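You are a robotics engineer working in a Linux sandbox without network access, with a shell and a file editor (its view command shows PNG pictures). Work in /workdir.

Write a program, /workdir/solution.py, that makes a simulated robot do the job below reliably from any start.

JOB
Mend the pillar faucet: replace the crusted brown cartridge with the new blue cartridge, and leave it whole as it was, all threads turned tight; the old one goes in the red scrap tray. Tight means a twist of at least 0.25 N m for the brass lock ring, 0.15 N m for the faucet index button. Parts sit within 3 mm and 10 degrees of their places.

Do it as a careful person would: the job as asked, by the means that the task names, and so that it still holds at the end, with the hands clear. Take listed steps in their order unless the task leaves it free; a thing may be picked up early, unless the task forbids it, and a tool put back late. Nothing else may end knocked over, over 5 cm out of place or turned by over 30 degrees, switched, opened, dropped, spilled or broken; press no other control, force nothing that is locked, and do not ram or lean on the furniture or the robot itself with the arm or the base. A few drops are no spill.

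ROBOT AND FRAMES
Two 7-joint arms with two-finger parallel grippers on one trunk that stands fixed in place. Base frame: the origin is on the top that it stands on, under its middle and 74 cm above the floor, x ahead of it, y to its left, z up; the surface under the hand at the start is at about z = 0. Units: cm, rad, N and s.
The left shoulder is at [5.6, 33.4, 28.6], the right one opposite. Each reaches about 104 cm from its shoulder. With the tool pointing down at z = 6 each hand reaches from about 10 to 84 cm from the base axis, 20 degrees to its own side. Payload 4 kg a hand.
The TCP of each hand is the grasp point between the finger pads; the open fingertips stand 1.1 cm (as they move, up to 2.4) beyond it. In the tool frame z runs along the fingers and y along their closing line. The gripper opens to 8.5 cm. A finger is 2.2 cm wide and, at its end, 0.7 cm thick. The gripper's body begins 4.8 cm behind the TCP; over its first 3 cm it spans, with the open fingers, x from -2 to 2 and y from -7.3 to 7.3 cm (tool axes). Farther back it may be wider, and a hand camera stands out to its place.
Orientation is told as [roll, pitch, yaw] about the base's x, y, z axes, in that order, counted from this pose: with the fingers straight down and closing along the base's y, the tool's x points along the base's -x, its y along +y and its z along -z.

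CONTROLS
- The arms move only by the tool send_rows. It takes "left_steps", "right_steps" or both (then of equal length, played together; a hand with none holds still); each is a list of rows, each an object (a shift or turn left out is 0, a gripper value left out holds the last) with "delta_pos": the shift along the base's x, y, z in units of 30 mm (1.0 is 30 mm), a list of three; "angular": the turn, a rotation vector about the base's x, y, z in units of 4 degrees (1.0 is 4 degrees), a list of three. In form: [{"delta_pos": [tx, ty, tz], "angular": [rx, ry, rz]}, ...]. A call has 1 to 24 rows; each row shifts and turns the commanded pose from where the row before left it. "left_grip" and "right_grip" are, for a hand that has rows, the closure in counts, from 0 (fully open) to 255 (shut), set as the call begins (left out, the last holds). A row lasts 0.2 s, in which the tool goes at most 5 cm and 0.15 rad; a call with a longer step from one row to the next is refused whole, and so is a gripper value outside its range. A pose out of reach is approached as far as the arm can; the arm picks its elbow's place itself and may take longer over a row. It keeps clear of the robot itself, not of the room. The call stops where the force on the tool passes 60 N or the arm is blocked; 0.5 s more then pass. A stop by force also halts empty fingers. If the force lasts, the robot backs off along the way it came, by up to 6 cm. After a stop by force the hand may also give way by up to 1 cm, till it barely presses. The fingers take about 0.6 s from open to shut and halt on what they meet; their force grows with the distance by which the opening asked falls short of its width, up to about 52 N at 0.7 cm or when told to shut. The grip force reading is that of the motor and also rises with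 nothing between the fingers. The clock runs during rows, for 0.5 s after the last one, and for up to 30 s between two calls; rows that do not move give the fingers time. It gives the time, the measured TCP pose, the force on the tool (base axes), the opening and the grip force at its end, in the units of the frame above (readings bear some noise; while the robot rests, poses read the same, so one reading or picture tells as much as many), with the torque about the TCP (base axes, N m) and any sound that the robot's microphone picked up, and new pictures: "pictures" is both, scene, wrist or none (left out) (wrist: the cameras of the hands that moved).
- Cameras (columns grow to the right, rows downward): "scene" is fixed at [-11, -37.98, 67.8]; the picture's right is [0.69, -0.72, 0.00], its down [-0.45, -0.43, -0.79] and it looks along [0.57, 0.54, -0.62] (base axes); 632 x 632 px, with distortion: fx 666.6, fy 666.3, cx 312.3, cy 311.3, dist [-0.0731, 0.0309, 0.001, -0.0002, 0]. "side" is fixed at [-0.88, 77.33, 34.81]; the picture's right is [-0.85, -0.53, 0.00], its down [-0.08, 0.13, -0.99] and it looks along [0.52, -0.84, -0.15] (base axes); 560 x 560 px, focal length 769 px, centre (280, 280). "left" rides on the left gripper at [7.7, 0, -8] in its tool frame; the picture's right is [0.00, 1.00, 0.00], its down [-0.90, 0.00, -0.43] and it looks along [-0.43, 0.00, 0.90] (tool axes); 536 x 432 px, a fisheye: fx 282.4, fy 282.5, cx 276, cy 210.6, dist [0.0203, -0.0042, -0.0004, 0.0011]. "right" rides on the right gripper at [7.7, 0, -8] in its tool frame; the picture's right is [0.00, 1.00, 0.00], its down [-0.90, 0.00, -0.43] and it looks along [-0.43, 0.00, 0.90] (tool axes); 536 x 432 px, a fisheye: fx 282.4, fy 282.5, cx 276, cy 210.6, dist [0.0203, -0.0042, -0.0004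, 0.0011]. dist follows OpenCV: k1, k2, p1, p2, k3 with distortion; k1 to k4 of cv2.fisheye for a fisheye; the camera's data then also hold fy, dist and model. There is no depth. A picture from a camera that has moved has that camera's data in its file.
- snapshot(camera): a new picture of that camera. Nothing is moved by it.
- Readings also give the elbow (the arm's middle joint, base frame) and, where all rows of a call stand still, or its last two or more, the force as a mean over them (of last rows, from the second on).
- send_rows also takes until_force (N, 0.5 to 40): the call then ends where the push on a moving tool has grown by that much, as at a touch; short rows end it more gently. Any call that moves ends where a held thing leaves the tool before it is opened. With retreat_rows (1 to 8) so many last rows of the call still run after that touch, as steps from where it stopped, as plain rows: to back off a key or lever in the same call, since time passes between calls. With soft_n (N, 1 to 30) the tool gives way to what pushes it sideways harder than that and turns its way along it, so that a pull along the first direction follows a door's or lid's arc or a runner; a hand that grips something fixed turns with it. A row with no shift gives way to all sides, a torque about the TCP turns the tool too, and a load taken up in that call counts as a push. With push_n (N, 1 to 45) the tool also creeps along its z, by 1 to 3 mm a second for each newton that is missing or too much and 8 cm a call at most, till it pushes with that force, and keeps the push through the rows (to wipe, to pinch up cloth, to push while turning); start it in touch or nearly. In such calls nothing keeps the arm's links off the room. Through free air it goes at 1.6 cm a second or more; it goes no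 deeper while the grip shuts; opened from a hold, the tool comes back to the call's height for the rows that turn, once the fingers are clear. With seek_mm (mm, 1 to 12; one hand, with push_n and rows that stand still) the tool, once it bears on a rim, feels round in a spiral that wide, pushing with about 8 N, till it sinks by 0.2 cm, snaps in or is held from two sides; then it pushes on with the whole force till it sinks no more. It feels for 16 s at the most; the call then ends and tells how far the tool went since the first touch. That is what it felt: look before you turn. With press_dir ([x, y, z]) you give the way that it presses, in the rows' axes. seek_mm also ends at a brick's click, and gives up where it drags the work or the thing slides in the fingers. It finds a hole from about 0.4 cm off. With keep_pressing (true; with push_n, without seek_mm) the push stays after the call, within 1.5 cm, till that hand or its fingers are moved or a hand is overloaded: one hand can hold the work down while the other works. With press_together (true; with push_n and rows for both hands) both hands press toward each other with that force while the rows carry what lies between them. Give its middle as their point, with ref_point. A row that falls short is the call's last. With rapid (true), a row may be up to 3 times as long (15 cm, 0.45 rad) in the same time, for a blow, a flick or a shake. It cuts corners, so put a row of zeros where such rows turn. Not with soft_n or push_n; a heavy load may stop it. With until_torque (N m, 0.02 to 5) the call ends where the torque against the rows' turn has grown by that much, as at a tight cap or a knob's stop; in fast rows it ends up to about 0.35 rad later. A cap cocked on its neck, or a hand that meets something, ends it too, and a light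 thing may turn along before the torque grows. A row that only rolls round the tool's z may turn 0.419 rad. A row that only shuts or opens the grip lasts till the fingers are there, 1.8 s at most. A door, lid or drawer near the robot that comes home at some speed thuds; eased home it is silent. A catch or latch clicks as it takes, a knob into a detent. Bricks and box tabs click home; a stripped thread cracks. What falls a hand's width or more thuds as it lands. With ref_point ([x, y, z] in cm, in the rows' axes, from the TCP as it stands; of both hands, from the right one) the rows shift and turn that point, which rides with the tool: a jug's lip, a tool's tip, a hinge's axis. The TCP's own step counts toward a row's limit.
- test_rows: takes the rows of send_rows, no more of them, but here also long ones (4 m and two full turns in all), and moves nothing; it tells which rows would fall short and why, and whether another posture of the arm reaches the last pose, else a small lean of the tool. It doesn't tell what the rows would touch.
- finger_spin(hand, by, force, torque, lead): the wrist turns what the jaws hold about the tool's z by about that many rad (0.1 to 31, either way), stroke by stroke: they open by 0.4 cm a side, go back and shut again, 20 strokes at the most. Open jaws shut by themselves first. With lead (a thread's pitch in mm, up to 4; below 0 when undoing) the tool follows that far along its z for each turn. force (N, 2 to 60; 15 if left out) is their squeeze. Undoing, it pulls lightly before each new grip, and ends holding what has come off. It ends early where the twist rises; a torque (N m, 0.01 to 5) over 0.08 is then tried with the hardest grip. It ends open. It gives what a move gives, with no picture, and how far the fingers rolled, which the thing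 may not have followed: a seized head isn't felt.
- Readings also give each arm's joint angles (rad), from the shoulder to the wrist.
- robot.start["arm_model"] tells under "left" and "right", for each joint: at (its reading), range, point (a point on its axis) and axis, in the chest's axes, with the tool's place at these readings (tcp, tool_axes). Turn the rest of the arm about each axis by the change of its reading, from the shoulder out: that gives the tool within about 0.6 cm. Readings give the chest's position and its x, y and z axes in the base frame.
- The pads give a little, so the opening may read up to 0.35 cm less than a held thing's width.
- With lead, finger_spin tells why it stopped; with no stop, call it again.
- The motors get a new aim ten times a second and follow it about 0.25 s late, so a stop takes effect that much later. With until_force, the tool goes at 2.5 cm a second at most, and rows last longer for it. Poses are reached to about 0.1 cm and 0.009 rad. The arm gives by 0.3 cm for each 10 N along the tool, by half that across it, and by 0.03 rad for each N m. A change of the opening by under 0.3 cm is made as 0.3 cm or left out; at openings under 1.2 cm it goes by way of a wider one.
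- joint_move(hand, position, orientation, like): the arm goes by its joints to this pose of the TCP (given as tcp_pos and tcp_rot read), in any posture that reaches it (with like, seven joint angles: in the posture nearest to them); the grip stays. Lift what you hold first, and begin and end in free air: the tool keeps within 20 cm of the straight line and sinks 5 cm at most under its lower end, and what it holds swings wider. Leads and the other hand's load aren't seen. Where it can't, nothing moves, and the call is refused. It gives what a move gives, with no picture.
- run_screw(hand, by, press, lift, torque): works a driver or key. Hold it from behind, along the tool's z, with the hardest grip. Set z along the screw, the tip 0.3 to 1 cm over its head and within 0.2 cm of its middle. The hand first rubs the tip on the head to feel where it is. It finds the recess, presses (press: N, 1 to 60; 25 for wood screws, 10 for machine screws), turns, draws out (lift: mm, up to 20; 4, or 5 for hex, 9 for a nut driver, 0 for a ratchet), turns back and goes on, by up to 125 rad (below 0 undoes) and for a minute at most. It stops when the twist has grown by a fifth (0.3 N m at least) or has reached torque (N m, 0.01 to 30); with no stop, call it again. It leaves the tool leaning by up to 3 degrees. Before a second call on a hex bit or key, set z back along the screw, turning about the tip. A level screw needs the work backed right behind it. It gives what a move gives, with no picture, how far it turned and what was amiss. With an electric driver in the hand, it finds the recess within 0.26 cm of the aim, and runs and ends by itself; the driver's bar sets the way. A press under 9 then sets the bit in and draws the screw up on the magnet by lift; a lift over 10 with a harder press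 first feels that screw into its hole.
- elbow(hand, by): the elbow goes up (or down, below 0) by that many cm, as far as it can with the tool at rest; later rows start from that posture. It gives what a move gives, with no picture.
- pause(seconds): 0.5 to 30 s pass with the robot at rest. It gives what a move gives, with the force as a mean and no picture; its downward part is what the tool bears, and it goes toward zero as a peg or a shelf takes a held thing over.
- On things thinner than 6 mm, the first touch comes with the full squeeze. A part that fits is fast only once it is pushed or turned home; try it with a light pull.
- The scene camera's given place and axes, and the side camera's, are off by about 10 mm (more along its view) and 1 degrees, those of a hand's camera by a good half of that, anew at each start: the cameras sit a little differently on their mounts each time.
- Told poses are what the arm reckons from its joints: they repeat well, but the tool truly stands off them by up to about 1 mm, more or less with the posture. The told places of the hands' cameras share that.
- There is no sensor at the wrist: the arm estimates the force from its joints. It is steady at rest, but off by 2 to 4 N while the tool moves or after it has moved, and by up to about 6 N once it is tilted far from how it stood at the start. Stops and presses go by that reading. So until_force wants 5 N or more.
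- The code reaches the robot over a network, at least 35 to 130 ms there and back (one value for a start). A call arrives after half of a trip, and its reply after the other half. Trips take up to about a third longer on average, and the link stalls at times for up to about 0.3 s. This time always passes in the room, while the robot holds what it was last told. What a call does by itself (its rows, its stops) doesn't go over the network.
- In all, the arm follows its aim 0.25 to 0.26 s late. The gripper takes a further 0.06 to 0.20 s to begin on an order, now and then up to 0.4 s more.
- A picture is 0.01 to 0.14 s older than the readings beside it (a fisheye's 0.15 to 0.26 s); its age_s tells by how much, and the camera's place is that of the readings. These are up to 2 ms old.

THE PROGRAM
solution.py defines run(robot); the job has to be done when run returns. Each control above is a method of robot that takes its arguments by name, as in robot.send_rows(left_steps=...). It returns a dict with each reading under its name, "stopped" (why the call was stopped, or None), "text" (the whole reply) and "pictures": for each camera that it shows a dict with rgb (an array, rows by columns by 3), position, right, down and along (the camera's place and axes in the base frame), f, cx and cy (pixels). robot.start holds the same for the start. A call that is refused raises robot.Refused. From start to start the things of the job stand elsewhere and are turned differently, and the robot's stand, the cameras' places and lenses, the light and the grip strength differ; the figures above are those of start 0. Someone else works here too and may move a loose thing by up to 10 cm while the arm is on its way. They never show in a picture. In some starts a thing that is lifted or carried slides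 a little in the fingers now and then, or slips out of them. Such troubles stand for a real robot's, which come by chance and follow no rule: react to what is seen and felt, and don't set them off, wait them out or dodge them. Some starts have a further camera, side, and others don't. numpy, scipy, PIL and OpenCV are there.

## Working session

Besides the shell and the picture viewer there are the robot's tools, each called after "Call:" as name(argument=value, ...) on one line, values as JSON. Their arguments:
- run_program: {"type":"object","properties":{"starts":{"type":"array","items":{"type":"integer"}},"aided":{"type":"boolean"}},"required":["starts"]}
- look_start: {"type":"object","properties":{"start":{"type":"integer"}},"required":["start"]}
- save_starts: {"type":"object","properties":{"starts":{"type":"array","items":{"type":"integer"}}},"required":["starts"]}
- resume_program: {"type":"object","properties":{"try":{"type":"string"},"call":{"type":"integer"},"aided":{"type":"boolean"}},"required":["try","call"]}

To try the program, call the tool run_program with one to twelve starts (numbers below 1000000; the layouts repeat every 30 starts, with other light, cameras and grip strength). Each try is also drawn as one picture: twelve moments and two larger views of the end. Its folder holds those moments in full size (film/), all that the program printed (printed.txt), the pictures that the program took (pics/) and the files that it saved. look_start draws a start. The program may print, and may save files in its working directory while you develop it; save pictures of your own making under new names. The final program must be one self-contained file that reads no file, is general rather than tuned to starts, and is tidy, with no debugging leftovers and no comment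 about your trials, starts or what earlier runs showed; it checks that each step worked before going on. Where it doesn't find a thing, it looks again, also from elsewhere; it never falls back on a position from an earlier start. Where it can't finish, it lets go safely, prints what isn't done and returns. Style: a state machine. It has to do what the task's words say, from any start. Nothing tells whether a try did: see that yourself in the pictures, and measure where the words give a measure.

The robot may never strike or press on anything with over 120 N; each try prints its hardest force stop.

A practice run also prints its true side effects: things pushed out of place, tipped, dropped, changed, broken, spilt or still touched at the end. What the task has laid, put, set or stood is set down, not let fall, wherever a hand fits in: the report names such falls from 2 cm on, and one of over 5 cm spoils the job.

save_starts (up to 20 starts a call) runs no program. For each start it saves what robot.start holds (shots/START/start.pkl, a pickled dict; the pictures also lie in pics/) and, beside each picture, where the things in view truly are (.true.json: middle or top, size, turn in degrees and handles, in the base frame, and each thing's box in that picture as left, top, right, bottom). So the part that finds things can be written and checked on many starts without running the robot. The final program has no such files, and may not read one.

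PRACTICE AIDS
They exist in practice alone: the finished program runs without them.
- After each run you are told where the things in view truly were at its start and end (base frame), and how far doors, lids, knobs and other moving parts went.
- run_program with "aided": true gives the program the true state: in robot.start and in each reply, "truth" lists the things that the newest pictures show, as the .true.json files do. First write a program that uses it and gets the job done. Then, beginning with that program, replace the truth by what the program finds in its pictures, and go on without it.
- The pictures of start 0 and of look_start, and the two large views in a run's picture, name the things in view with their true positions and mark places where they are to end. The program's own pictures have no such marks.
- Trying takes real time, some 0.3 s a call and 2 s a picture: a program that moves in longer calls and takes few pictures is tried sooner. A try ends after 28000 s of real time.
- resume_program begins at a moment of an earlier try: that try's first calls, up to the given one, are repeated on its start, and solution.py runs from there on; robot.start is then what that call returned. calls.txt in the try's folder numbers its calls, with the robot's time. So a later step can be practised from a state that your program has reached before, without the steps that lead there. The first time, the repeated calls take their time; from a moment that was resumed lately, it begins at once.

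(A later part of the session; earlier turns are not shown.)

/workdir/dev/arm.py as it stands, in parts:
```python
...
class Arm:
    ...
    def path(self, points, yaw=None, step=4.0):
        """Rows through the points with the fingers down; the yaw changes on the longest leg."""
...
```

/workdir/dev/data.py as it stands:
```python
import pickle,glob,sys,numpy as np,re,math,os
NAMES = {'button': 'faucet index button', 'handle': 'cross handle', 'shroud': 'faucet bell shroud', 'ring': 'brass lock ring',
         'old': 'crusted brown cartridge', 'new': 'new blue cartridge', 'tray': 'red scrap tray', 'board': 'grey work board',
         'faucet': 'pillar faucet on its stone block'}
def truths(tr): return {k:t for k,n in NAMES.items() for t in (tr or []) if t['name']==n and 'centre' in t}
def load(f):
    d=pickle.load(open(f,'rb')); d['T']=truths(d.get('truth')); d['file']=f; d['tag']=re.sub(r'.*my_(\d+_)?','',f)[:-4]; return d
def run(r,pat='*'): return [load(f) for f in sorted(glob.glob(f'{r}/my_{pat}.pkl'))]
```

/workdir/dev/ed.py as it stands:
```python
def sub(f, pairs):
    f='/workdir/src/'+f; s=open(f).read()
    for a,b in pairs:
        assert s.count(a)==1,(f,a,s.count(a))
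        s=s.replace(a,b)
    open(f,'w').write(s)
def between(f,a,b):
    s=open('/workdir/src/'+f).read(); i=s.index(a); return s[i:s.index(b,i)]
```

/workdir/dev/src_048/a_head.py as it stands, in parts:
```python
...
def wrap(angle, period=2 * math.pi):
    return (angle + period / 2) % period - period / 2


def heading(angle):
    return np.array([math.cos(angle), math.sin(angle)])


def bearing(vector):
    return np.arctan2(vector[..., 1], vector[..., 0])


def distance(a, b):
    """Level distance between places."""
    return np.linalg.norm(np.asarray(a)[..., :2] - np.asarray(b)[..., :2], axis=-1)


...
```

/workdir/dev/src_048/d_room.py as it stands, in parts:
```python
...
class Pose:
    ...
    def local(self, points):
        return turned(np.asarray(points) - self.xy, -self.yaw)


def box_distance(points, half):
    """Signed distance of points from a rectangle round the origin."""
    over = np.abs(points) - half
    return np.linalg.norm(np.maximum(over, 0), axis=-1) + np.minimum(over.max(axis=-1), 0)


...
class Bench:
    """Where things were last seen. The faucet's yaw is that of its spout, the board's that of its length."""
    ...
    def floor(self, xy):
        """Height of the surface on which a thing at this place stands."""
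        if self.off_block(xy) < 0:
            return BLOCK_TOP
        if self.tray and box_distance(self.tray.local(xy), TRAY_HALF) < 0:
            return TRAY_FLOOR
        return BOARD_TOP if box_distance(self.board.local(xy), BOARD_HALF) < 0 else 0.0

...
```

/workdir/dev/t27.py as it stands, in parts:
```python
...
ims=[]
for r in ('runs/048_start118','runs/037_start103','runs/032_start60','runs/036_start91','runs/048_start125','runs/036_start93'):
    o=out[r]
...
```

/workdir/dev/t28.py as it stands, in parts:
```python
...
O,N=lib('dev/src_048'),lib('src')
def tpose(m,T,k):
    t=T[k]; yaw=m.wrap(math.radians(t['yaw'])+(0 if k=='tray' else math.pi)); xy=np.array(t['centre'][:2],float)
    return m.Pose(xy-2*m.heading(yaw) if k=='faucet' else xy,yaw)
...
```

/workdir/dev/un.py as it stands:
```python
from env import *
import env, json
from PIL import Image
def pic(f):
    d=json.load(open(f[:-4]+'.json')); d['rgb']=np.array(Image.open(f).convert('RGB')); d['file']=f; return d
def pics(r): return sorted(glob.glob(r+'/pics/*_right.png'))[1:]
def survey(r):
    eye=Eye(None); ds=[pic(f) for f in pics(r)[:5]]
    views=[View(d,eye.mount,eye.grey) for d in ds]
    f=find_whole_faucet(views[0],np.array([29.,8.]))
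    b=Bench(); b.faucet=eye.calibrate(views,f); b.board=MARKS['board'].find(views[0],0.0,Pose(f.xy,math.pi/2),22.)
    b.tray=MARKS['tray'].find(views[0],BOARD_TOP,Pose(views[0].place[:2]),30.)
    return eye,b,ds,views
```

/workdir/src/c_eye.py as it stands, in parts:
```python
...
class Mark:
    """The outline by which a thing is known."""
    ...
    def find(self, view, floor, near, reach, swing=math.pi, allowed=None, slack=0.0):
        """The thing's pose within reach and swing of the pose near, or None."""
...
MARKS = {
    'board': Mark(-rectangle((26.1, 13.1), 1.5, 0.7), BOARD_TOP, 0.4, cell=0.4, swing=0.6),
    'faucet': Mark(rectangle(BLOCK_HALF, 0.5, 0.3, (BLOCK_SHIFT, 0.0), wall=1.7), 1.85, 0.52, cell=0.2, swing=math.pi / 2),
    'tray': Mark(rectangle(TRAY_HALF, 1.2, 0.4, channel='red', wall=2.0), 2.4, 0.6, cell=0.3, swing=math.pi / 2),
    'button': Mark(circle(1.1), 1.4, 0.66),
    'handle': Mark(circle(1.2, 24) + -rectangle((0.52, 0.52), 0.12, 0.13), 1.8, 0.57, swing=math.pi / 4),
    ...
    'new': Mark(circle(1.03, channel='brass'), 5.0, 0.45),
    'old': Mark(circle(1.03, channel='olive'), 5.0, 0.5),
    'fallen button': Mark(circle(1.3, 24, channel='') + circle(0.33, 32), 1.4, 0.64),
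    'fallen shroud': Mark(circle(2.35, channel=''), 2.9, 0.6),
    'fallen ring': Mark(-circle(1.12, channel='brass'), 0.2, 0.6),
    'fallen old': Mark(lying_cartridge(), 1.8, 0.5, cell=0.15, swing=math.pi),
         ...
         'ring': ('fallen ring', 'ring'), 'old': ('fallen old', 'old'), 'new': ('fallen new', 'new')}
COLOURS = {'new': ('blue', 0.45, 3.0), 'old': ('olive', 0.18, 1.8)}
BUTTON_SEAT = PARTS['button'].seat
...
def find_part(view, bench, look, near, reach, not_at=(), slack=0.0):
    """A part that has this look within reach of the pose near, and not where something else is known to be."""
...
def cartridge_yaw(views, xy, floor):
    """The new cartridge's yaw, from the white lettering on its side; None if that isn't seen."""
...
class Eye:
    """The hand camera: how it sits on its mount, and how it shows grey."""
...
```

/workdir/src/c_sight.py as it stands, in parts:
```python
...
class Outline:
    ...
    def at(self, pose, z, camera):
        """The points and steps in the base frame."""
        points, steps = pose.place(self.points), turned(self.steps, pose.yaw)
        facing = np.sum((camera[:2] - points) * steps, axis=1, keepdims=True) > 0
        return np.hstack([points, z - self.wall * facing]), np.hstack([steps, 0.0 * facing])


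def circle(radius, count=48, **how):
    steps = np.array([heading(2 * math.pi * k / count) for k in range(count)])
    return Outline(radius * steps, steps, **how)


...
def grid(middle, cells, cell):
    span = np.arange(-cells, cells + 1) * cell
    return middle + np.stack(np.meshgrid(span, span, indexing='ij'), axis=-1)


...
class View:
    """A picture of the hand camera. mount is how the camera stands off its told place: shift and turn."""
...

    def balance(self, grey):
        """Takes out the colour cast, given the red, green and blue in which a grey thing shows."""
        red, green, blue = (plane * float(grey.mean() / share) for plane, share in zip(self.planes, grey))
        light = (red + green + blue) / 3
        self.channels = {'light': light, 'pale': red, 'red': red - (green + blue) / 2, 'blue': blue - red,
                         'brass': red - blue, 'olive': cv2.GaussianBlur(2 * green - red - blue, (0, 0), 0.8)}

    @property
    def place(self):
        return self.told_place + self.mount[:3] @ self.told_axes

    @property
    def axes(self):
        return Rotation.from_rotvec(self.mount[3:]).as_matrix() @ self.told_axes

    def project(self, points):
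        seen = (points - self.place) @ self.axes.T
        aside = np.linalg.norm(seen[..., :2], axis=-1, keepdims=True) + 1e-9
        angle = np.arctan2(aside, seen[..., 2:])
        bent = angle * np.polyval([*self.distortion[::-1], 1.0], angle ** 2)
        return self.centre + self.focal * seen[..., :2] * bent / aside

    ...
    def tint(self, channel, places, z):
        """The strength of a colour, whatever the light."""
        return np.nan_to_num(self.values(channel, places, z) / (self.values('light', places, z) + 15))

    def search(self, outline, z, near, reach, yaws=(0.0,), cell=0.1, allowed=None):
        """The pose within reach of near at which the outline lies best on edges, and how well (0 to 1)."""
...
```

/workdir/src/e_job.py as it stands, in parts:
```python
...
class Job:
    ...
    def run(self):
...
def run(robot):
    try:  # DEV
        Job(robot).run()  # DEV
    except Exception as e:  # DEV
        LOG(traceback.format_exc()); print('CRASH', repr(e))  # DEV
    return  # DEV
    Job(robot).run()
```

```bash
cd /workdir && python - <<'E'
import pickle,sys,numpy as np,cv2
sys.path.insert(0,'dev')
from data import load
res=pickle.load(open('dev/t28.pkl','rb')); ims=[]
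for look,st,f,row in res:
    if (look=='old' and row[2]<0.56) or (look in('ring','shroud') and row[2]<0.72):
        print(look,st,f[5:],np.round(row,2))
        if row[3]>8 and len(ims)<15:
            im=cv2.resize(load(f)['rgb'][:,:,::-1].copy(),(320,258),interpolation=cv2.INTER_AREA); cv2.putText(im,f[5:-4].replace('my_','').replace('start',''),(3,14),0,0.42,(0,255,255),1); ims.append(im)
while len(ims)%5: ims.append(ims[0]*0)
cv2.imwrite('/tmp/a.png',np.vstack([np.hstack(ims[i:i+5]) for i in range(0,len(ims),5)]))
E
```

```text
old pick 030_start3/my_035_pick_old.pkl [0.43 9.   0.41 9.  ]
old locate 030_start3/my_041_locate_old.pkl [0.52 0.1  0.55 0.09]
old pick 030_start3/my_044_pick_old.pkl [0.42 9.   0.4  9.  ]
old pick 030_start3/my_053_pick_old.pkl [0.44 9.   0.4  9.  ]
old pick 030_start3/my_062_pick_old.pkl [0.43 9.   0.4  9.  ]
old locate 030_start3/my_068_locate_old.pkl [0.52 0.1  0.55 0.09]
old pick 030_start3/my_071_pick_old.pkl [0.42 9.   0.39 9.  ]
old pick 030_start3/my_080_pick_old.pkl [0.44 9.   0.41 9.  ]
old pick 030_start3/my_089_pick_old.pkl [0.45 9.   0.41 9.  ]
old locate 031_start3/my_032_locate_old.pkl [0.52 0.1  0.55 0.08]
old pick 031_start3/my_035_pick_old.pkl [0.44 9.   0.42 9.  ]
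ring put_away 032_start62/my_016_put_away_ring.pkl [0.73 0.06 0.66 0.07]
ring pick 032_start62/my_030_pick_ring.pkl [0.55 9.   0.52 9.  ]
ring put_away 032_start66/my_016_put_away_ring.pkl [0.64 0.1  0.62 0.1 ]
ring pick 032_start66/my_030_pick_ring.pkl [0.59 0.12 0.57 9.  ]
shroud pick 032_start69/my_034_pick_shroud.pkl [0.5 9.  0.5 9. ]
shroud pick 033_start72/my_034_pick_shroud.pkl [0.64 9.   0.64 9.  ]
ring put_away 036_start94/my_017_put_away_ring.pkl [0.71 0.02 0.62 0.02]
ring pick 036_start94/my_031_pick_ring.pkl [0.84 0.04 0.71 0.04]
ring put_away 038_start113/my_024_put_away_ring.pkl [0.51 9.   0.48 9.  ]
```

View /tmp/a.png

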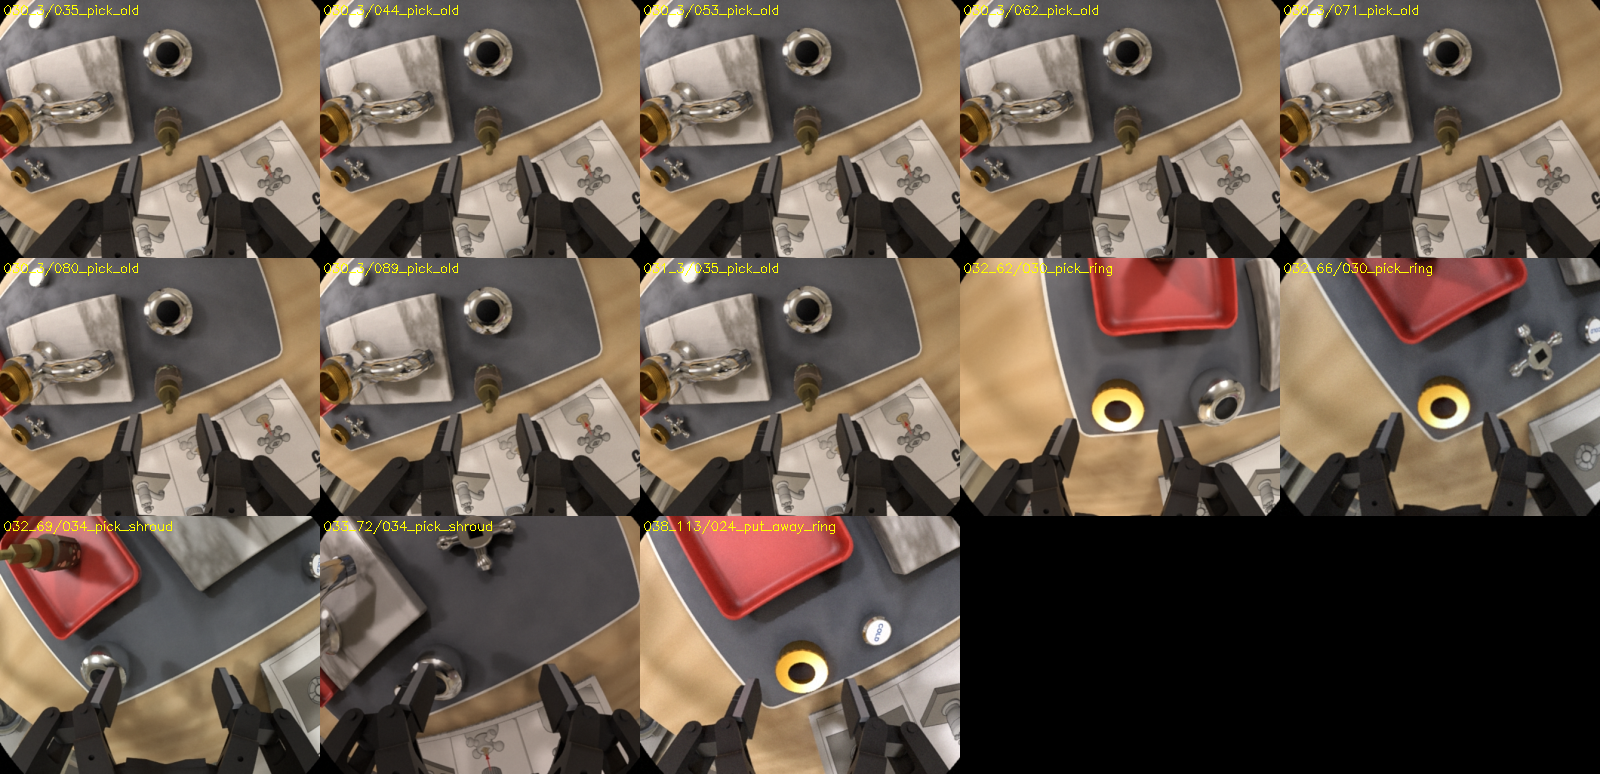

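```bash
cd /workdir && cat > dev/t29.py <<'E'
from t28 import *
from dataclasses import replace
def one(r):
    ds=run(r); res=[]
    if len(ds)<8: return res
    T={}
    for d in ds[:8]:
        for k,v in d['T'].items(): T.setdefault(k,v)
    if not all(k in T for k in ('faucet','board','tray')): return res
    mount=ds[-1]['mount']; eye=N.Eye(None); board=tpose(N,T,'board')
    eye.balance([N.View(d,mount,np.ones(3)) for d in ds[:5]],board)
    def bench(m):
        b=m.Bench(); b.faucet,b.board,b.tray=(tpose(m,T,x) for x in ('faucet','board','tray')); b.board.yaw=np.pi/2+m.wrap(b.board.yaw-np.pi/2,np.pi); return b
    for d in ds:
        T.update(d['T']); st,k=d['tag'].rsplit('_',1)
        if k=='ring' and st in ('pick','put_away','locate','pick_fallen') and k in d['T']:
            t=d['T'][k]
            if t['centre'][2]>8 or abs(d['R'][2,2])<0.8 or 5<t['tilt']<172 or np.linalg.norm(np.array(t['centre'][:2])-np.array(d['position'][:2]))>14: continue
            look='ring' if t['tilt']<5 else 'fallen ring'; row=[]
            for w in (1.0,0.8,0.65,0.5):
                v=N.View(d,mount,eye.grey); c=v.channels; c['brass']=c['pale']-w*(c['pale']-c['brass'])
                tp=tpose(N,T,k); N.L.clear(); p=N.find_part(v,bench(N),look,tp,2.5,slack=0.15)
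                row+=[float(N.L[-1][4][4:]), 9 if p is None else float(N.distance(p.xy,tp.xy))]
            res.append((look,row))
        if d['tag']=='take_off_old' and not any(x[0]=='false' for x in res):
            row=[]
            for m in (O,N):
                b=bench(m); b.loose={x:tpose(m,T,x) for x in ('button','handle','shroud','ring','new') if x in T}
                v=m.View(d,mount) if m is O else m.View(d,mount,eye.grey)
                for look in ('old','fallen old'):
                    m.L.clear(); m.find_part(v,b,look,m.Pose(v.place[:2]),30.); row.append(float(m.L[-1][4][4:]))
            res.append(('false',row))
        if d['tag']=='take_off_ring' and not any(x[0]=='falsering' for x in res):
            row=[]
            for w in (1.0,0.65):
                b=bench(N); b.loose={x:tpose(N,T,x) for x in ('button','handle','shroud','new') if x in T}
                v=N.View(d,mount,eye.grey); c=v.channels; c['brass']=c['pale']-w*(c['pale']-c['brass'])
                for look in ('ring','fallen ring'):
                    N.L.clear(); N.find_part(v,b,look,N.Pose(v.place[:2]),30.); row.append(float(N.L[-1][4][4:]))
            res.append(('falsering',row))
    return res
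if __name__=='__main__':
    rs=sorted(glob.glob('runs/02[9]_*')+glob.glob('runs/03[0-68]_*'))
    res=sum(Pool(2).map(one,rs),[])
    for look in ('ring','fallen ring','false','falsering'):
        v=np.array([r for l,r in res if l==look]); print(look,len(v)); print(np.percentile(v,[0,2,10,50,90,100],axis=0).round(2))
E
cd /workdir && PYTHONPATH=dev python dev/t29.py
```

```text
Traceback (most recent call last):
  File "/workdir/dev/t29.py", line 1, in <module>
    from t28 import *
  File "/workdir/dev/t28.py", line 10, in <module>
    O,N=lib('dev/src_048'),lib('src')
        ~~~^^^^^^^^^^^^^^^
  File "/workdir/dev/t28.py", line 8, in lib
    exec(compile(''.join(open(f'{d}/{f}').read() for f in ('a_head.py','b_arm.py','d_room.py','c_sight.py','c_eye.py')),'sol','exec'),m.__dict__)
    ~~~~^^^^^^^^^^^^^^^^^^^^^^^^^^^^^^^^^^^^^^^^^^^^^^^^^^^^^^^^^^^^^^^^^^^^^^^^^^^^^^^^^^^^^^^^^^^^^^^^^^^^^^^^^^^^^^^^^^^^^^^^^^^^^^^^^^^^^^^^^
  File "sol", line 13, in <module>
ModuleNotFoundError: No module named 'cv2'
```

```bash
cd /workdir && python dev/t29.py
```

```text
ring 152
[[0.48 0.01 0.57 0.01 0.68 0.01 0.8  0.01]
 [0.62 0.03 0.72 0.02 0.83 0.02 0.86 0.02]
 [0.88 0.06 0.88 0.06 0.87 0.05 0.88 0.05]
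 [0.89 0.13 0.89 0.12 0.89 0.12 0.89 0.12]
 [0.91 0.2  0.91 0.2  0.91 0.19 0.91 0.19]
 [0.92 0.29 0.92 0.28 0.92 0.28 0.93 0.28]]
fallen ring 7
[[0.88 0.06 0.87 0.07 0.86 0.07 0.85 0.07]
 [0.88 0.06 0.87 0.07 0.86 0.07 0.85 0.07]
 [0.88 0.07 0.87 0.07 0.86 0.08 0.85 0.08]
 [0.88 0.1  0.87 0.1  0.86 0.11 0.85 0.11]
 [0.89 0.12 0.88 0.12 0.87 0.12 0.86 0.12]
 [0.89 0.13 0.88 0.13 0.87 0.13 0.86 0.12]]
false 52
[[0.16 0.28 0.25 0.42]
 [0.19 0.29 0.25 0.42]
 [0.26 0.34 0.3  0.46]
 [0.41 0.42 0.42 0.55]
 [0.45 0.66 0.46 0.66]
 [0.56 0.71 0.56 0.71]]
falsering 53
[[0.32 0.47 0.31 0.52]
 [0.33 0.49 0.32 0.53]
 [0.34 0.5  0.32 0.55]
 [0.36 0.55 0.35 0.59]
 [0.41 0.59 0.4  0.61]
 [0.48 0.61 0.47 0.63]]
```

```bash
cd /workdir && python - <<'E'
import sys; sys.path.insert(0,'dev')
from ed import sub,between
print(between('c_sight.py','    def balance','    @property'))
sub('c_sight.py',[("""                         'brass': red - blue, 'olive'""","""                         'brass': red - np.minimum(blue, 1.3 * float(grey.mean())),    # glare whitens it
                         'olive'""")])
sub('c_eye.py',[("Mark(-circle(1.12, channel='brass'), 0.2, 0.6)","Mark(-circle(1.12, channel='brass'), 0.2, 0.68)")])
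E
cat > dev/t30.py <<'E'
from t28 import *
import cv2
ims=[]
for r in ('runs/036_start90','runs/036_start91','runs/036_start94','runs/036_start96','runs/036_start98','runs/035_start49'):
    ds=run(r); T={}
    for d in ds[:8]:
        for k,v in d['T'].items(): T.setdefault(k,v)
    mount=ds[-1]['mount']; eye=N.Eye(None); eye.balance([N.View(d,mount,np.ones(3)) for d in ds[:5]],tpose(N,T,'board'))
    for d in ds:
        T.update(d['T'])
        if d['tag']=='take_off_old': break
    m=N; b=m.Bench(); b.faucet,b.board,b.tray=(tpose(m,T,x) for x in ('faucet','board','tray')); b.board.yaw=np.pi/2+m.wrap(b.board.yaw-np.pi/2,np.pi)
    b.loose={x:tpose(m,T,x) for x in ('button','handle','shroud','ring','new') if x in T}
    v=m.View(d,mount,eye.grey); im=d['rgb'][:,:,::-1].copy()
    t=v.channels['olive']/(v.channels['light']+15); tm=cv2.applyColorMap(np.clip(t/0.4*255,0,255).astype(np.uint8),cv2.COLORMAP_JET)
    for look,col in (('old',(0,255,0)),('fallen old',(255,0,255))):
        p=m.find_part(v,b,look,m.Pose(v.place[:2]),30.,slack=0.3)
        pts=v.project(m.MARKS[look].outline.at(p,0.8+m.MARKS[look].height,v.place)[0])
        for q in pts: cv2.circle(im,tuple(np.rint(q).astype(int).tolist()),1,col,-1)
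        cv2.putText(im,m.L[-1][4],(3,20+20*(look!='old')),0,0.6,col,2)
    ims.append(np.hstack([im,tm]))
cv2.imwrite('/tmp/a.png',cv2.resize(np.vstack([np.hstack(ims[i:i+2]) for i in (0,2,4)]),None,fx=0.75,fy=0.75,interpolation=cv2.INTER_AREA))
E
python dev/t30.py
```

```text
    def balance(self, grey):
        """Takes out the colour cast, given the red, green and blue in which a grey thing shows."""
        red, green, blue = (plane * float(grey.mean() / share) for plane, share in zip(self.planes, grey))
        light = (red + green + blue) / 3
        self.channels = {'light': light, 'pale': red, 'red': red - (green + blue) / 2, 'blue': blue - red,
                         'brass': red - blue, 'olive': cv2.GaussianBlur(2 * green - red - blue, (0, 0), 0.8)}
```

View /tmp/a.png

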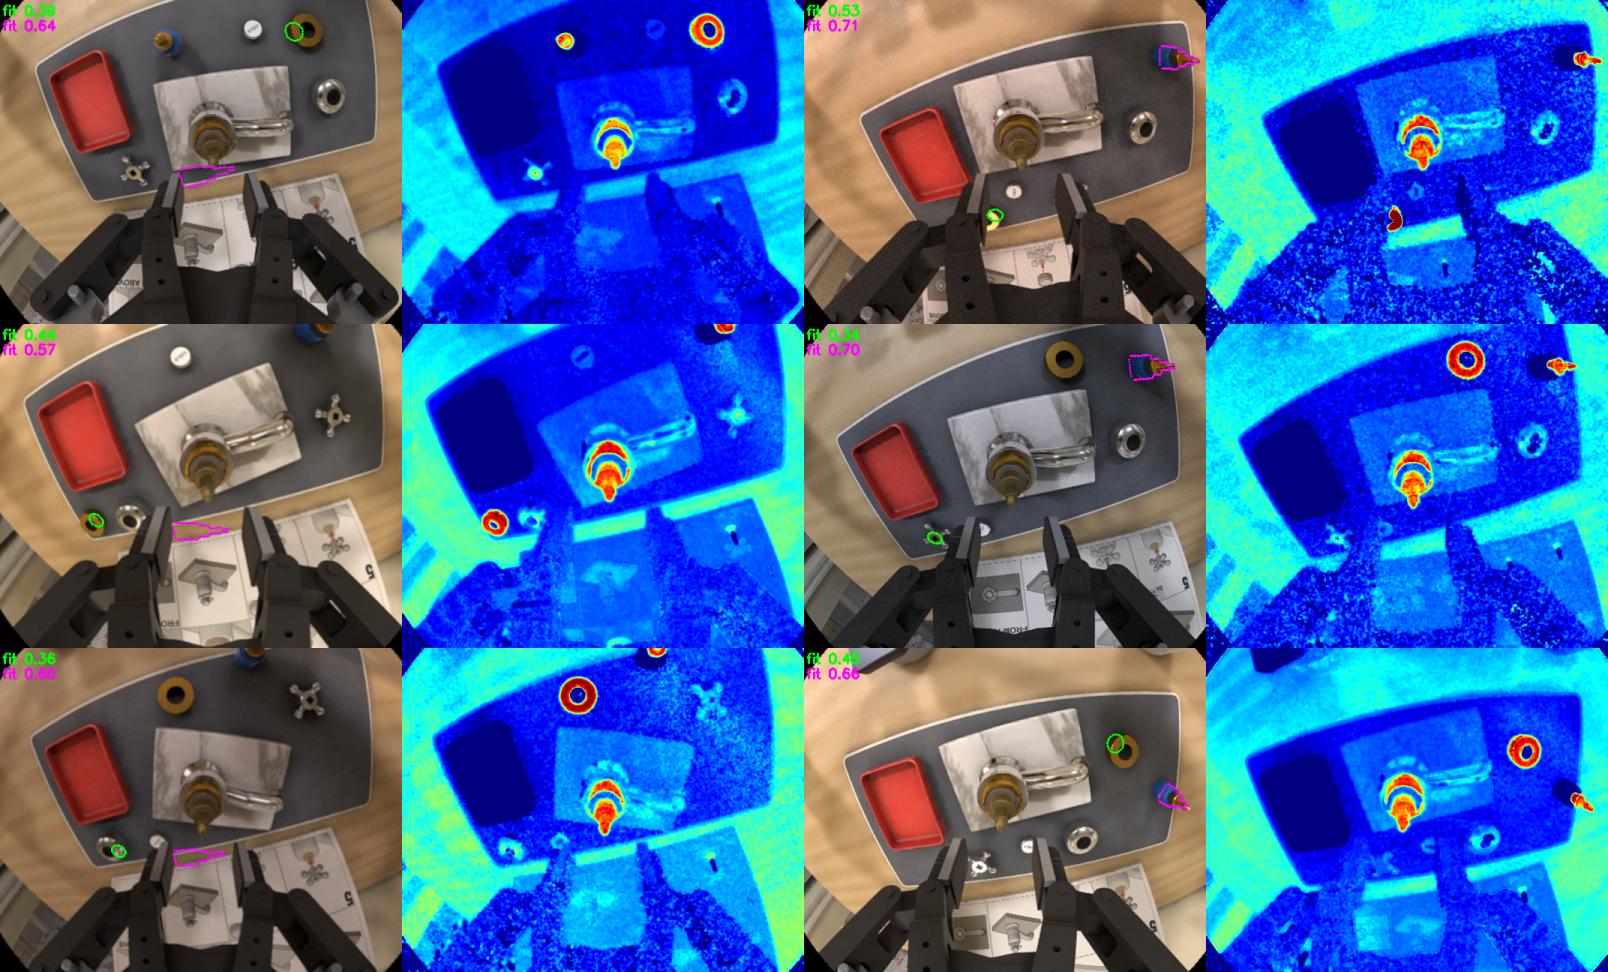

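```bash
cd /workdir && cat > dev/t31.py <<'E'
from t28 import *
import cv2
def one(r):
    ds=run(r); res=[]
    if len(ds)<8: return res
    T={}
    for d in ds[:8]:
        for k,v in d['T'].items(): T.setdefault(k,v)
    if not all(k in T for k in ('faucet','board','tray')): return res
    mount=ds[-1]['mount']; eye=N.Eye(None); board=tpose(N,T,'board')
    eye.balance([N.View(d,mount,np.ones(3)) for d in ds[:5]],board)
    for d in ds:
        T.update(d['T']); st,k=d['tag'].rsplit('_',1)
        if k=='old' and st in ('pick','put_away','locate','pick_fallen') and k in d['T']:
            t=d['T'][k]
            if t['centre'][2]>8 or np.linalg.norm(np.array(t['centre'][:2])-np.array(d['position'][:2]))>28: continue
            look='old' if t['tilt']<5 else 'fallen old'
            b=N.Bench(); b.faucet,b.board,b.tray=(tpose(N,T,x) for x in ('faucet','board','tray')); b.board.yaw=np.pi/2+N.wrap(b.board.yaw-np.pi/2,np.pi)
            v=N.View(d,mount,eye.grey); tp=tpose(N,T,k); N.L.clear(); p=N.find_part(v,b,look,tp,1.2,slack=0.3)
            if p is None: continue
            tt=np.sort(v.tint('olive',N.grid(p.xy,9,0.1),b.floor(p.xy)+N.MARKS[look].height).ravel())
            res.append((look,r,[float(N.L[-1][4][4:]),tt[int(len(tt)*0.95)],tt[int(len(tt)*0.8)]]))
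    v=N.View(ds[0],mount,eye.grey); g=N.grid(board.xy,200,0.2); off=N.box_distance(board.local(g),N.BOARD_HALF)
    t=v.tint('olive',g,0.)[(off>1)&(off<4)]
    res.append(('wood',r,np.percentile(t,[50,80,95])))
    return res
if __name__=='__main__':
    rs=sorted(glob.glob('runs/02[4-9]_*')+glob.glob('runs/03[0-68]_*'))
    res=sum(Pool(2).map(one,rs),[])
    for look in ('old','fallen old','wood'):
        v=np.array([x for l,r,x in res if l==look]); print(look,len(v),len({r for l,r,x in res if l==look})); print(np.percentile(v,[0,2,10,50,90,100],axis=0).round(2).T)
    print({r for l,r,x in res if l=='fallen old'})
E
python dev/t31.py
```

```text
multiprocessing.pool.RemoteTraceback: 
"""
Traceback (most recent call last):
  File "/workdir/dev/t31.py", line 13, in one
    T.update(d['T']); st,k=d['tag'].rsplit('_',1)
                      ^^^^
ValueError: not enough values to unpack (expected 2, got 1)
"""

The above exception was the direct cause of the following exception:

Traceback (most recent call last):
  File "/workdir/dev/t31.py", line 29, in <module>
    res=sum(Pool(2).map(one,rs),[])
            ~~~~~~~~~~~^^^^^^^^
ValueError: not enough values to unpack (expected 2, got 1)
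```

```bash
cd /workdir && sed -i 's/02\[4-9\]_/02[5-9]_/' dev/t31.py && python dev/t31.py
```

```text
old 112 49
[[0.39 0.4  0.56 0.59 0.69 0.72]
 [0.29 0.29 0.31 0.34 0.36 0.38]
 [0.27 0.27 0.29 0.33 0.34 0.35]]
fallen old 58 3
[[0.27 0.36 0.53 0.57 0.75 0.81]
 [0.22 0.26 0.34 0.35 0.36 0.36]
 [0.15 0.18 0.32 0.33 0.34 0.35]]
wood 63 63
[[0.11 0.12 0.13 0.15 0.18 0.19]
 [0.13 0.13 0.14 0.16 0.19 0.2 ]
 [0.14 0.14 0.15 0.17 0.2  0.21]]
{'runs/029_start3', 'runs/030_start3', 'runs/031_start3'}
```

```bash
cd /workdir && python - <<'E'
import sys; sys.path.insert(0,'dev')
from ed import sub,between
sub('c_eye.py',[("('olive', 0.18, 1.8)","('olive', 0.24, 1.8)"),("channel='olive'), 5.0, 0.5)","channel='olive'), 5.0, 0.45)")])
E
python dev/t28.py | grep "old\|ring\|new"; sed -i "s/c\['brass'\]=c\['pale'\]-w\*(c\['pale'\]-c\['brass'\])/pass/; s/for w in (1.0,0.8,0.65,0.5)/for w in (1,)/; s/for w in (1.0,0.65)/for w in (1,)/" dev/t29.py; python dev/t29.py
cat > dev/t32.py <<'E'
from un import *
out=pickle.load(open('dev/casts.pkl','rb'))
L=[]; env.LOG=lambda *a: L.append(a)
rows=[]
for r,o in out.items():
    if not o or not o['old'] or r.endswith('037_start113'): continue
    b=Bench(); b.faucet,b.board,b.tray=(Pose(*o['b'][k]) for k in ('faucet','board','tray'))
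    v=View(pic(o['old']),o['mount'],o['cb']); d=pic(o['old'])
    near=Pose(v.told_place[:2]+7.7*heading(bearing(np.array(d['down'][:2]))))
    p=find_part(v,b,'old',near,1.5); rows.append([float(L[-1][4][4:]),9 if p is None else distance(p.xy,near.xy)])
    if r.endswith('118'): print(rows[-1])
print(len(rows),np.percentile(rows,[0,50,100],axis=0).round(2).T)
E
python dev/t32.py
```

```text
fallen new    locate        53 | found  53 wrong  0 fit5% 0.76 med 0.80 err 0.528 | found  53 wrong  0 fit5% 0.75 med 0.80 err 0.529
fallen new    pick_fallen   10 | found   6 wrong  4 fit5% 0.71 med 0.74 err 0.710 | found   6 wrong  4 fit5% 0.70 med 0.74 err 0.710
fallen old    locate        12 | found  12 wrong  0 fit5% 0.72 med 0.76 err 0.351 | found  12 wrong  0 fit5% 0.71 med 0.75 err 0.321
fallen old    pick_fallen    2 | found   2 wrong  0 fit5% 0.71 med 0.73 err 0.393 | found   2 wrong  0 fit5% 0.72 med 0.73 err 0.393
fallen ring   locate         6 | found   6 wrong  0 fit5% 0.88 med 0.89 err 0.101 | found   6 wrong  0 fit5% 0.88 med 0.88 err 0.101
fallen ring   pick_fallen    1 | found   1 wrong  0 fit5% 0.88 med 0.88 err 0.077 | found   1 wrong  0 fit5% 0.88 med 0.88 err 0.073
new           locate       112 | found 112 wrong  0 fit5% 0.70 med 0.83 err 0.110 | found 112 wrong  0 fit5% 0.72 med 0.82 err 0.109
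new           pick         382 | found 382 wrong  0 fit5% 0.61 med 0.76 err 0.139 | found 382 wrong  0 fit5% 0.64 med 0.76 err 0.126
new           put_away       2 | found   2 wrong  0 fit5% 0.83 med 0.85 err 0.175 | found   2 wrong  0 fit5% 0.83 med 0.85 err 0.178
new           survey       257 | found 171 wrong 37 fit5% 0.00 med 0.73 err 0.169 | found 187 wrong 20 fit5% 0.00 med 0.73 err 0.171
old           locate        48 | found  48 wrong  0 fit5% 0.52 med 0.54 err 0.163 | found  48 wrong  0 fit5% 0.55 med 0.58 err 0.144
old           pick          16 | found   8 wrong  0 fit5% 0.42 med 0.49 err 0.243 | found   8 wrong  0 fit5% 0.40 med 0.50 err 0.208
old           put_away      48 | found  41 wrong  3 fit5% 0.49 med 0.59 err 0.091 | found  48 wrong  0 fit5% 0.62 med 0.67 err 0.089
ring          locate        24 | found  24 wrong  0 fit5% 0.88 med 0.89 err 0.115 | found  24 wrong  0 fit5% 0.87 med 0.88 err 0.118
ring          pick          76 | found  75 wrong  0 fit5% 0.86 med 0.89 err 0.123 | found  76 wrong  0 fit5% 0.88 med 0.89 err 0.125
ring          put_away      52 | found  51 wrong  0 fit5% 0.72 med 0.90 err 0.137 | found  52 wrong  0 fit5% 0.88 med 0.90 err 0.144
ring 152
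[[0.83 0.01]
 [0.87 0.03]
 [0.88 0.06]
 [0.89 0.13]
 [0.91 0.2 ]
 [0.92 0.29]]
fallen ring 7
[[0.88 0.06]
 [0.88 0.06]
 [0.88 0.07]
 [0.88 0.1 ]
 [0.89 0.12]
 [0.89 0.13]]
false 52
[[0.16 0.28 0.19 0.4 ]
 [0.19 0.29 0.21 0.42]
 [0.26 0.34 0.26 0.43]
 [0.41 0.42 0.42 0.5 ]
 [0.45 0.66 0.46 0.66]
 [0.56 0.71 0.56 0.71]]
falsering 53
[[0.32 0.51]
 [0.32 0.51]
 [0.33 0.52]
 [0.36 0.55]
 [0.41 0.59]
 [0.48 0.61]]
[0.7, np.float64(0.02105314101406578)]
62 [[0.61 0.67 0.72]
 [0.   0.09 0.32]]
```

```bash
cd /workdir && cat > dev/t33.py <<'E'
from t28 import *
def one(r):
    ds=run(r); res=[]
    if len(ds)<8: return res
    T={}
    for d in ds[:8]:
        for k,v in d['T'].items(): T.setdefault(k,v)
    if not all(k in T for k in ('faucet','board','tray')): return res
    mount=ds[-1]['mount']; eye=N.Eye(None); board=tpose(N,T,'board')
    eye.balance([N.View(d,mount,np.ones(3)) for d in ds[:5]],board)
    fit=lambda: float(N.L[-1][4][4:]); study=[]
    for i,d in enumerate(ds):
        T.update(d['T']); st,k=d['tag'].rsplit('_',1)
        v=N.View(d,mount,eye.grey)
        if i==0:
            p=N.MARKS['board'].find(v,0.0,N.Pose(tpose(N,T,'faucet').xy,math.pi/2),22.); res.append(('board',r,[fit()]))
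            p=N.MARKS['tray'].find(v,0.8,N.Pose(v.place[:2]),30.); res.append(('tray survey',r,[fit()]))
            p=N.MARKS['faucet'].find(v,0.8,N.Pose(np.array([29.,8]),math.pi/2),22.); res.append(('faucet survey',r,[fit()]))
            p=N.MARKS['button'].find(v,13.7,tpose(N,T,'faucet'),1.5); res.append(('button survey',r,[fit()]))
        if st in('take_off','place') and abs(d['tcp'][2]-19.5)<0.3 and N.distance(d['tcp'],tpose(N,T,'faucet').xy)<1 and (ds[i-1]['tag']!=d['tag']):
            p=N.MARKS['faucet'].find(v,0.8,tpose(N,T,'faucet'),1.0,swing=0.06); res.append(('faucet '+st,r,[fit(),9 if p is None else N.distance(p.xy,tpose(N,T,'faucet').xy)]))
        if d['tag']=='put_away_old' and 'tray' in d['T'] and ds[i-1]['tag']!=d['tag'] and T['old']['tilt']<5:
            p=N.MARKS['tray'].find(v,0.8,N.Pose(v.place[:2]),30.); res.append(('tray scrap',r,[fit()]))
        if k=='new' and st in('pick','locate') and 'new' in d['T'] and T['new']['centre'][2]<8 and N.distance(T['new']['centre'],d['tcp'])<5:
            tp=tpose(N,T,'new'); up=T['new']['tilt']<5
            t=v.tint('blue',N.grid(tp.xy,15,0.1),3.3 if up else 2.3)
            res.append(('blue '+('up' if up else 'lying'),r,[(t>0.45).mean(),(t>0.35).mean()]))
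            if st=='pick' and up and d['tcp'][2]<14 and len(study)<5: study.append((v,tp))
    if len(study)>=3 and N.distance(study[0][1].xy,study[-1][1].xy)<0.3:
        y=N.cartridge_yaw([s[0] for s in study],study[0][1].xy,0.8)
        res.append(('label',r,[max(N.L[-1][1]),99 if y is None else math.degrees(N.wrap(y-study[0][1].yaw))]))
    return res
if __name__=='__main__':
    rs=sorted(glob.glob('runs/029_*')+glob.glob('runs/03[0-68]_*'))
    res=sum(Pool(2).map(one,rs),[])
    for look in sorted({l for l,r,x in res}):
        v=np.array([x for l,r,x in res if l==look]); print(f'{look:16s}',len(v),np.percentile(v,[0,2,10,50,100],axis=0).round(2).T.tolist())
E
python dev/t33.py; grep -h "calibrated" runs/03[2-8]*/my_log.txt | sed 's/.*share//' | sort | head -3;  grep -h "share" runs/03[2-8]*/my_log.txt | sed 's/.*share//' | sort | head -3
```

```text
blue lying       53 [[0.28, 0.29, 0.36, 0.42, 0.46], [0.29, 0.31, 0.37, 0.43, 0.48]]
blue up          494 [[0.25, 0.31, 0.35, 0.42, 0.55], [0.31, 0.37, 0.39, 0.45, 0.57]]
board            58 [[0.62, 0.65, 0.68, 0.74, 0.78]]
button survey    58 [[0.8, 0.8, 0.81, 0.83, 0.86]]
faucet place     173 [[0.57, 0.69, 0.71, 0.77, 0.85], [0.01, 0.02, 0.03, 0.08, 0.25]]
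faucet survey    58 [[0.68, 0.68, 0.7, 0.83, 0.88]]
faucet take_off  296 [[0.69, 0.71, 0.74, 0.79, 0.88], [0.0, 0.02, 0.03, 0.08, 0.24]]
label            37 [[0.0, 0.0, 2.2, 10.0, 18.0], [-38.0, -30.8, -7.4, 0.0, 99.0]]
tray scrap       46 [[0.77, 0.78, 0.78, 0.81, 0.83]]
tray survey      58 [[0.88, 0.88, 0.89, 0.9, 0.91]]
   calibrated [ 1.2300e-01  4.1100e-01  2.6100e-01  6.0000e-03  9.0000e-03  4.0000e-03
   calibrated [ 1.3000e-02  2.3600e-01 -2.4200e-01  2.0000e-03  9.0000e-03  4.0000e-03
   calibrated [ 1.4200e-01  3.5300e-01 -4.9100e-01 -6.0000e-03  0.0000e+00 -0.0000e+00
 0.82
 0.82
 0.83
```

```bash
cd /workdir && cat > dev/t34.py <<'E'
from t28 import *
def one(r):
    ds=run(r); res=[]
    if len(ds)<8: return res
    T={}
    for d in ds[:8]:
        for k,v in d['T'].items(): T.setdefault(k,v)
    if 'board' not in T: return res
    mount=ds[-1]['mount']; eye=N.Eye(None); eye.balance([N.View(d,mount,np.ones(3)) for d in ds[:5]],tpose(N,T,'board'))
    byn={int(re.search(r'my_(\d+)',d['file'])[1]):d for d in ds}
    looks=[]; tag=''
    for l in open(r+'/my_log.txt'):
        if l.startswith('=='): looks=[]
        if l.startswith('   look'): looks.append(int(l.split()[1]))
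        if l.startswith('     cross'): xy=np.array([float(x) for x in re.search(r'\[(.*?)\]',l)[1].split()])
        if l.startswith('     label'):
            g=[byn[n] for n in looks[1:]]; tt=[d['T']['new'] for d in g if 'new' in d['T']][-1]; tp=tpose(N,{'new':tt},'new'); o=[]
            for m in (O,N):
                y=m.cartridge_yaw([m.View(d,mount) if m is O else m.View(d,mount,eye.grey) for d in g],xy,0.8)
                o+=[int(max(m.L[-1][1])),99 if y is None else round(math.degrees(N.wrap(y-tp.yaw)))]
            res.append((r[5:],len(g),o))
    return res
if __name__=='__main__':
    res=sum(Pool(2).map(one,sorted(glob.glob('runs/03[2-68]_*'))),[])
    v=np.array([o for r,n,o in res]); print(len(v),np.percentile(v,[0,5,50,95,100],axis=0).T.tolist())
    for r,n,o in res:
        if o[2]<7 or abs(o[3])>8: print(r,n,o)
E
python dev/t34.py
```

```text
35 [[9.0, 14.0, 16.0, 17.0, 17.0], [-7.0, -4.3, -2.0, 3.299999999999997, 5.0], [9.0, 14.0, 16.0, 17.0, 17.0], [-7.0, -4.3, -2.0, 3.299999999999997, 5.0]]
```

```bash
cd /workdir && ./final.sh && diff dev/final_037.py solution.py; cp solution.py dev/final_049.py
```

```text
used once: ['__add__', '__neg__', 'fasten', 'finish', 'give_up', 'hand_over', 'locate', 'pick', 'pick_fallen', 'put_away', 'recover', 'stand_up', 'survey', 'take_off']
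undefined: ['refusal']
1461 lines, longest 128 over 130: 0
```

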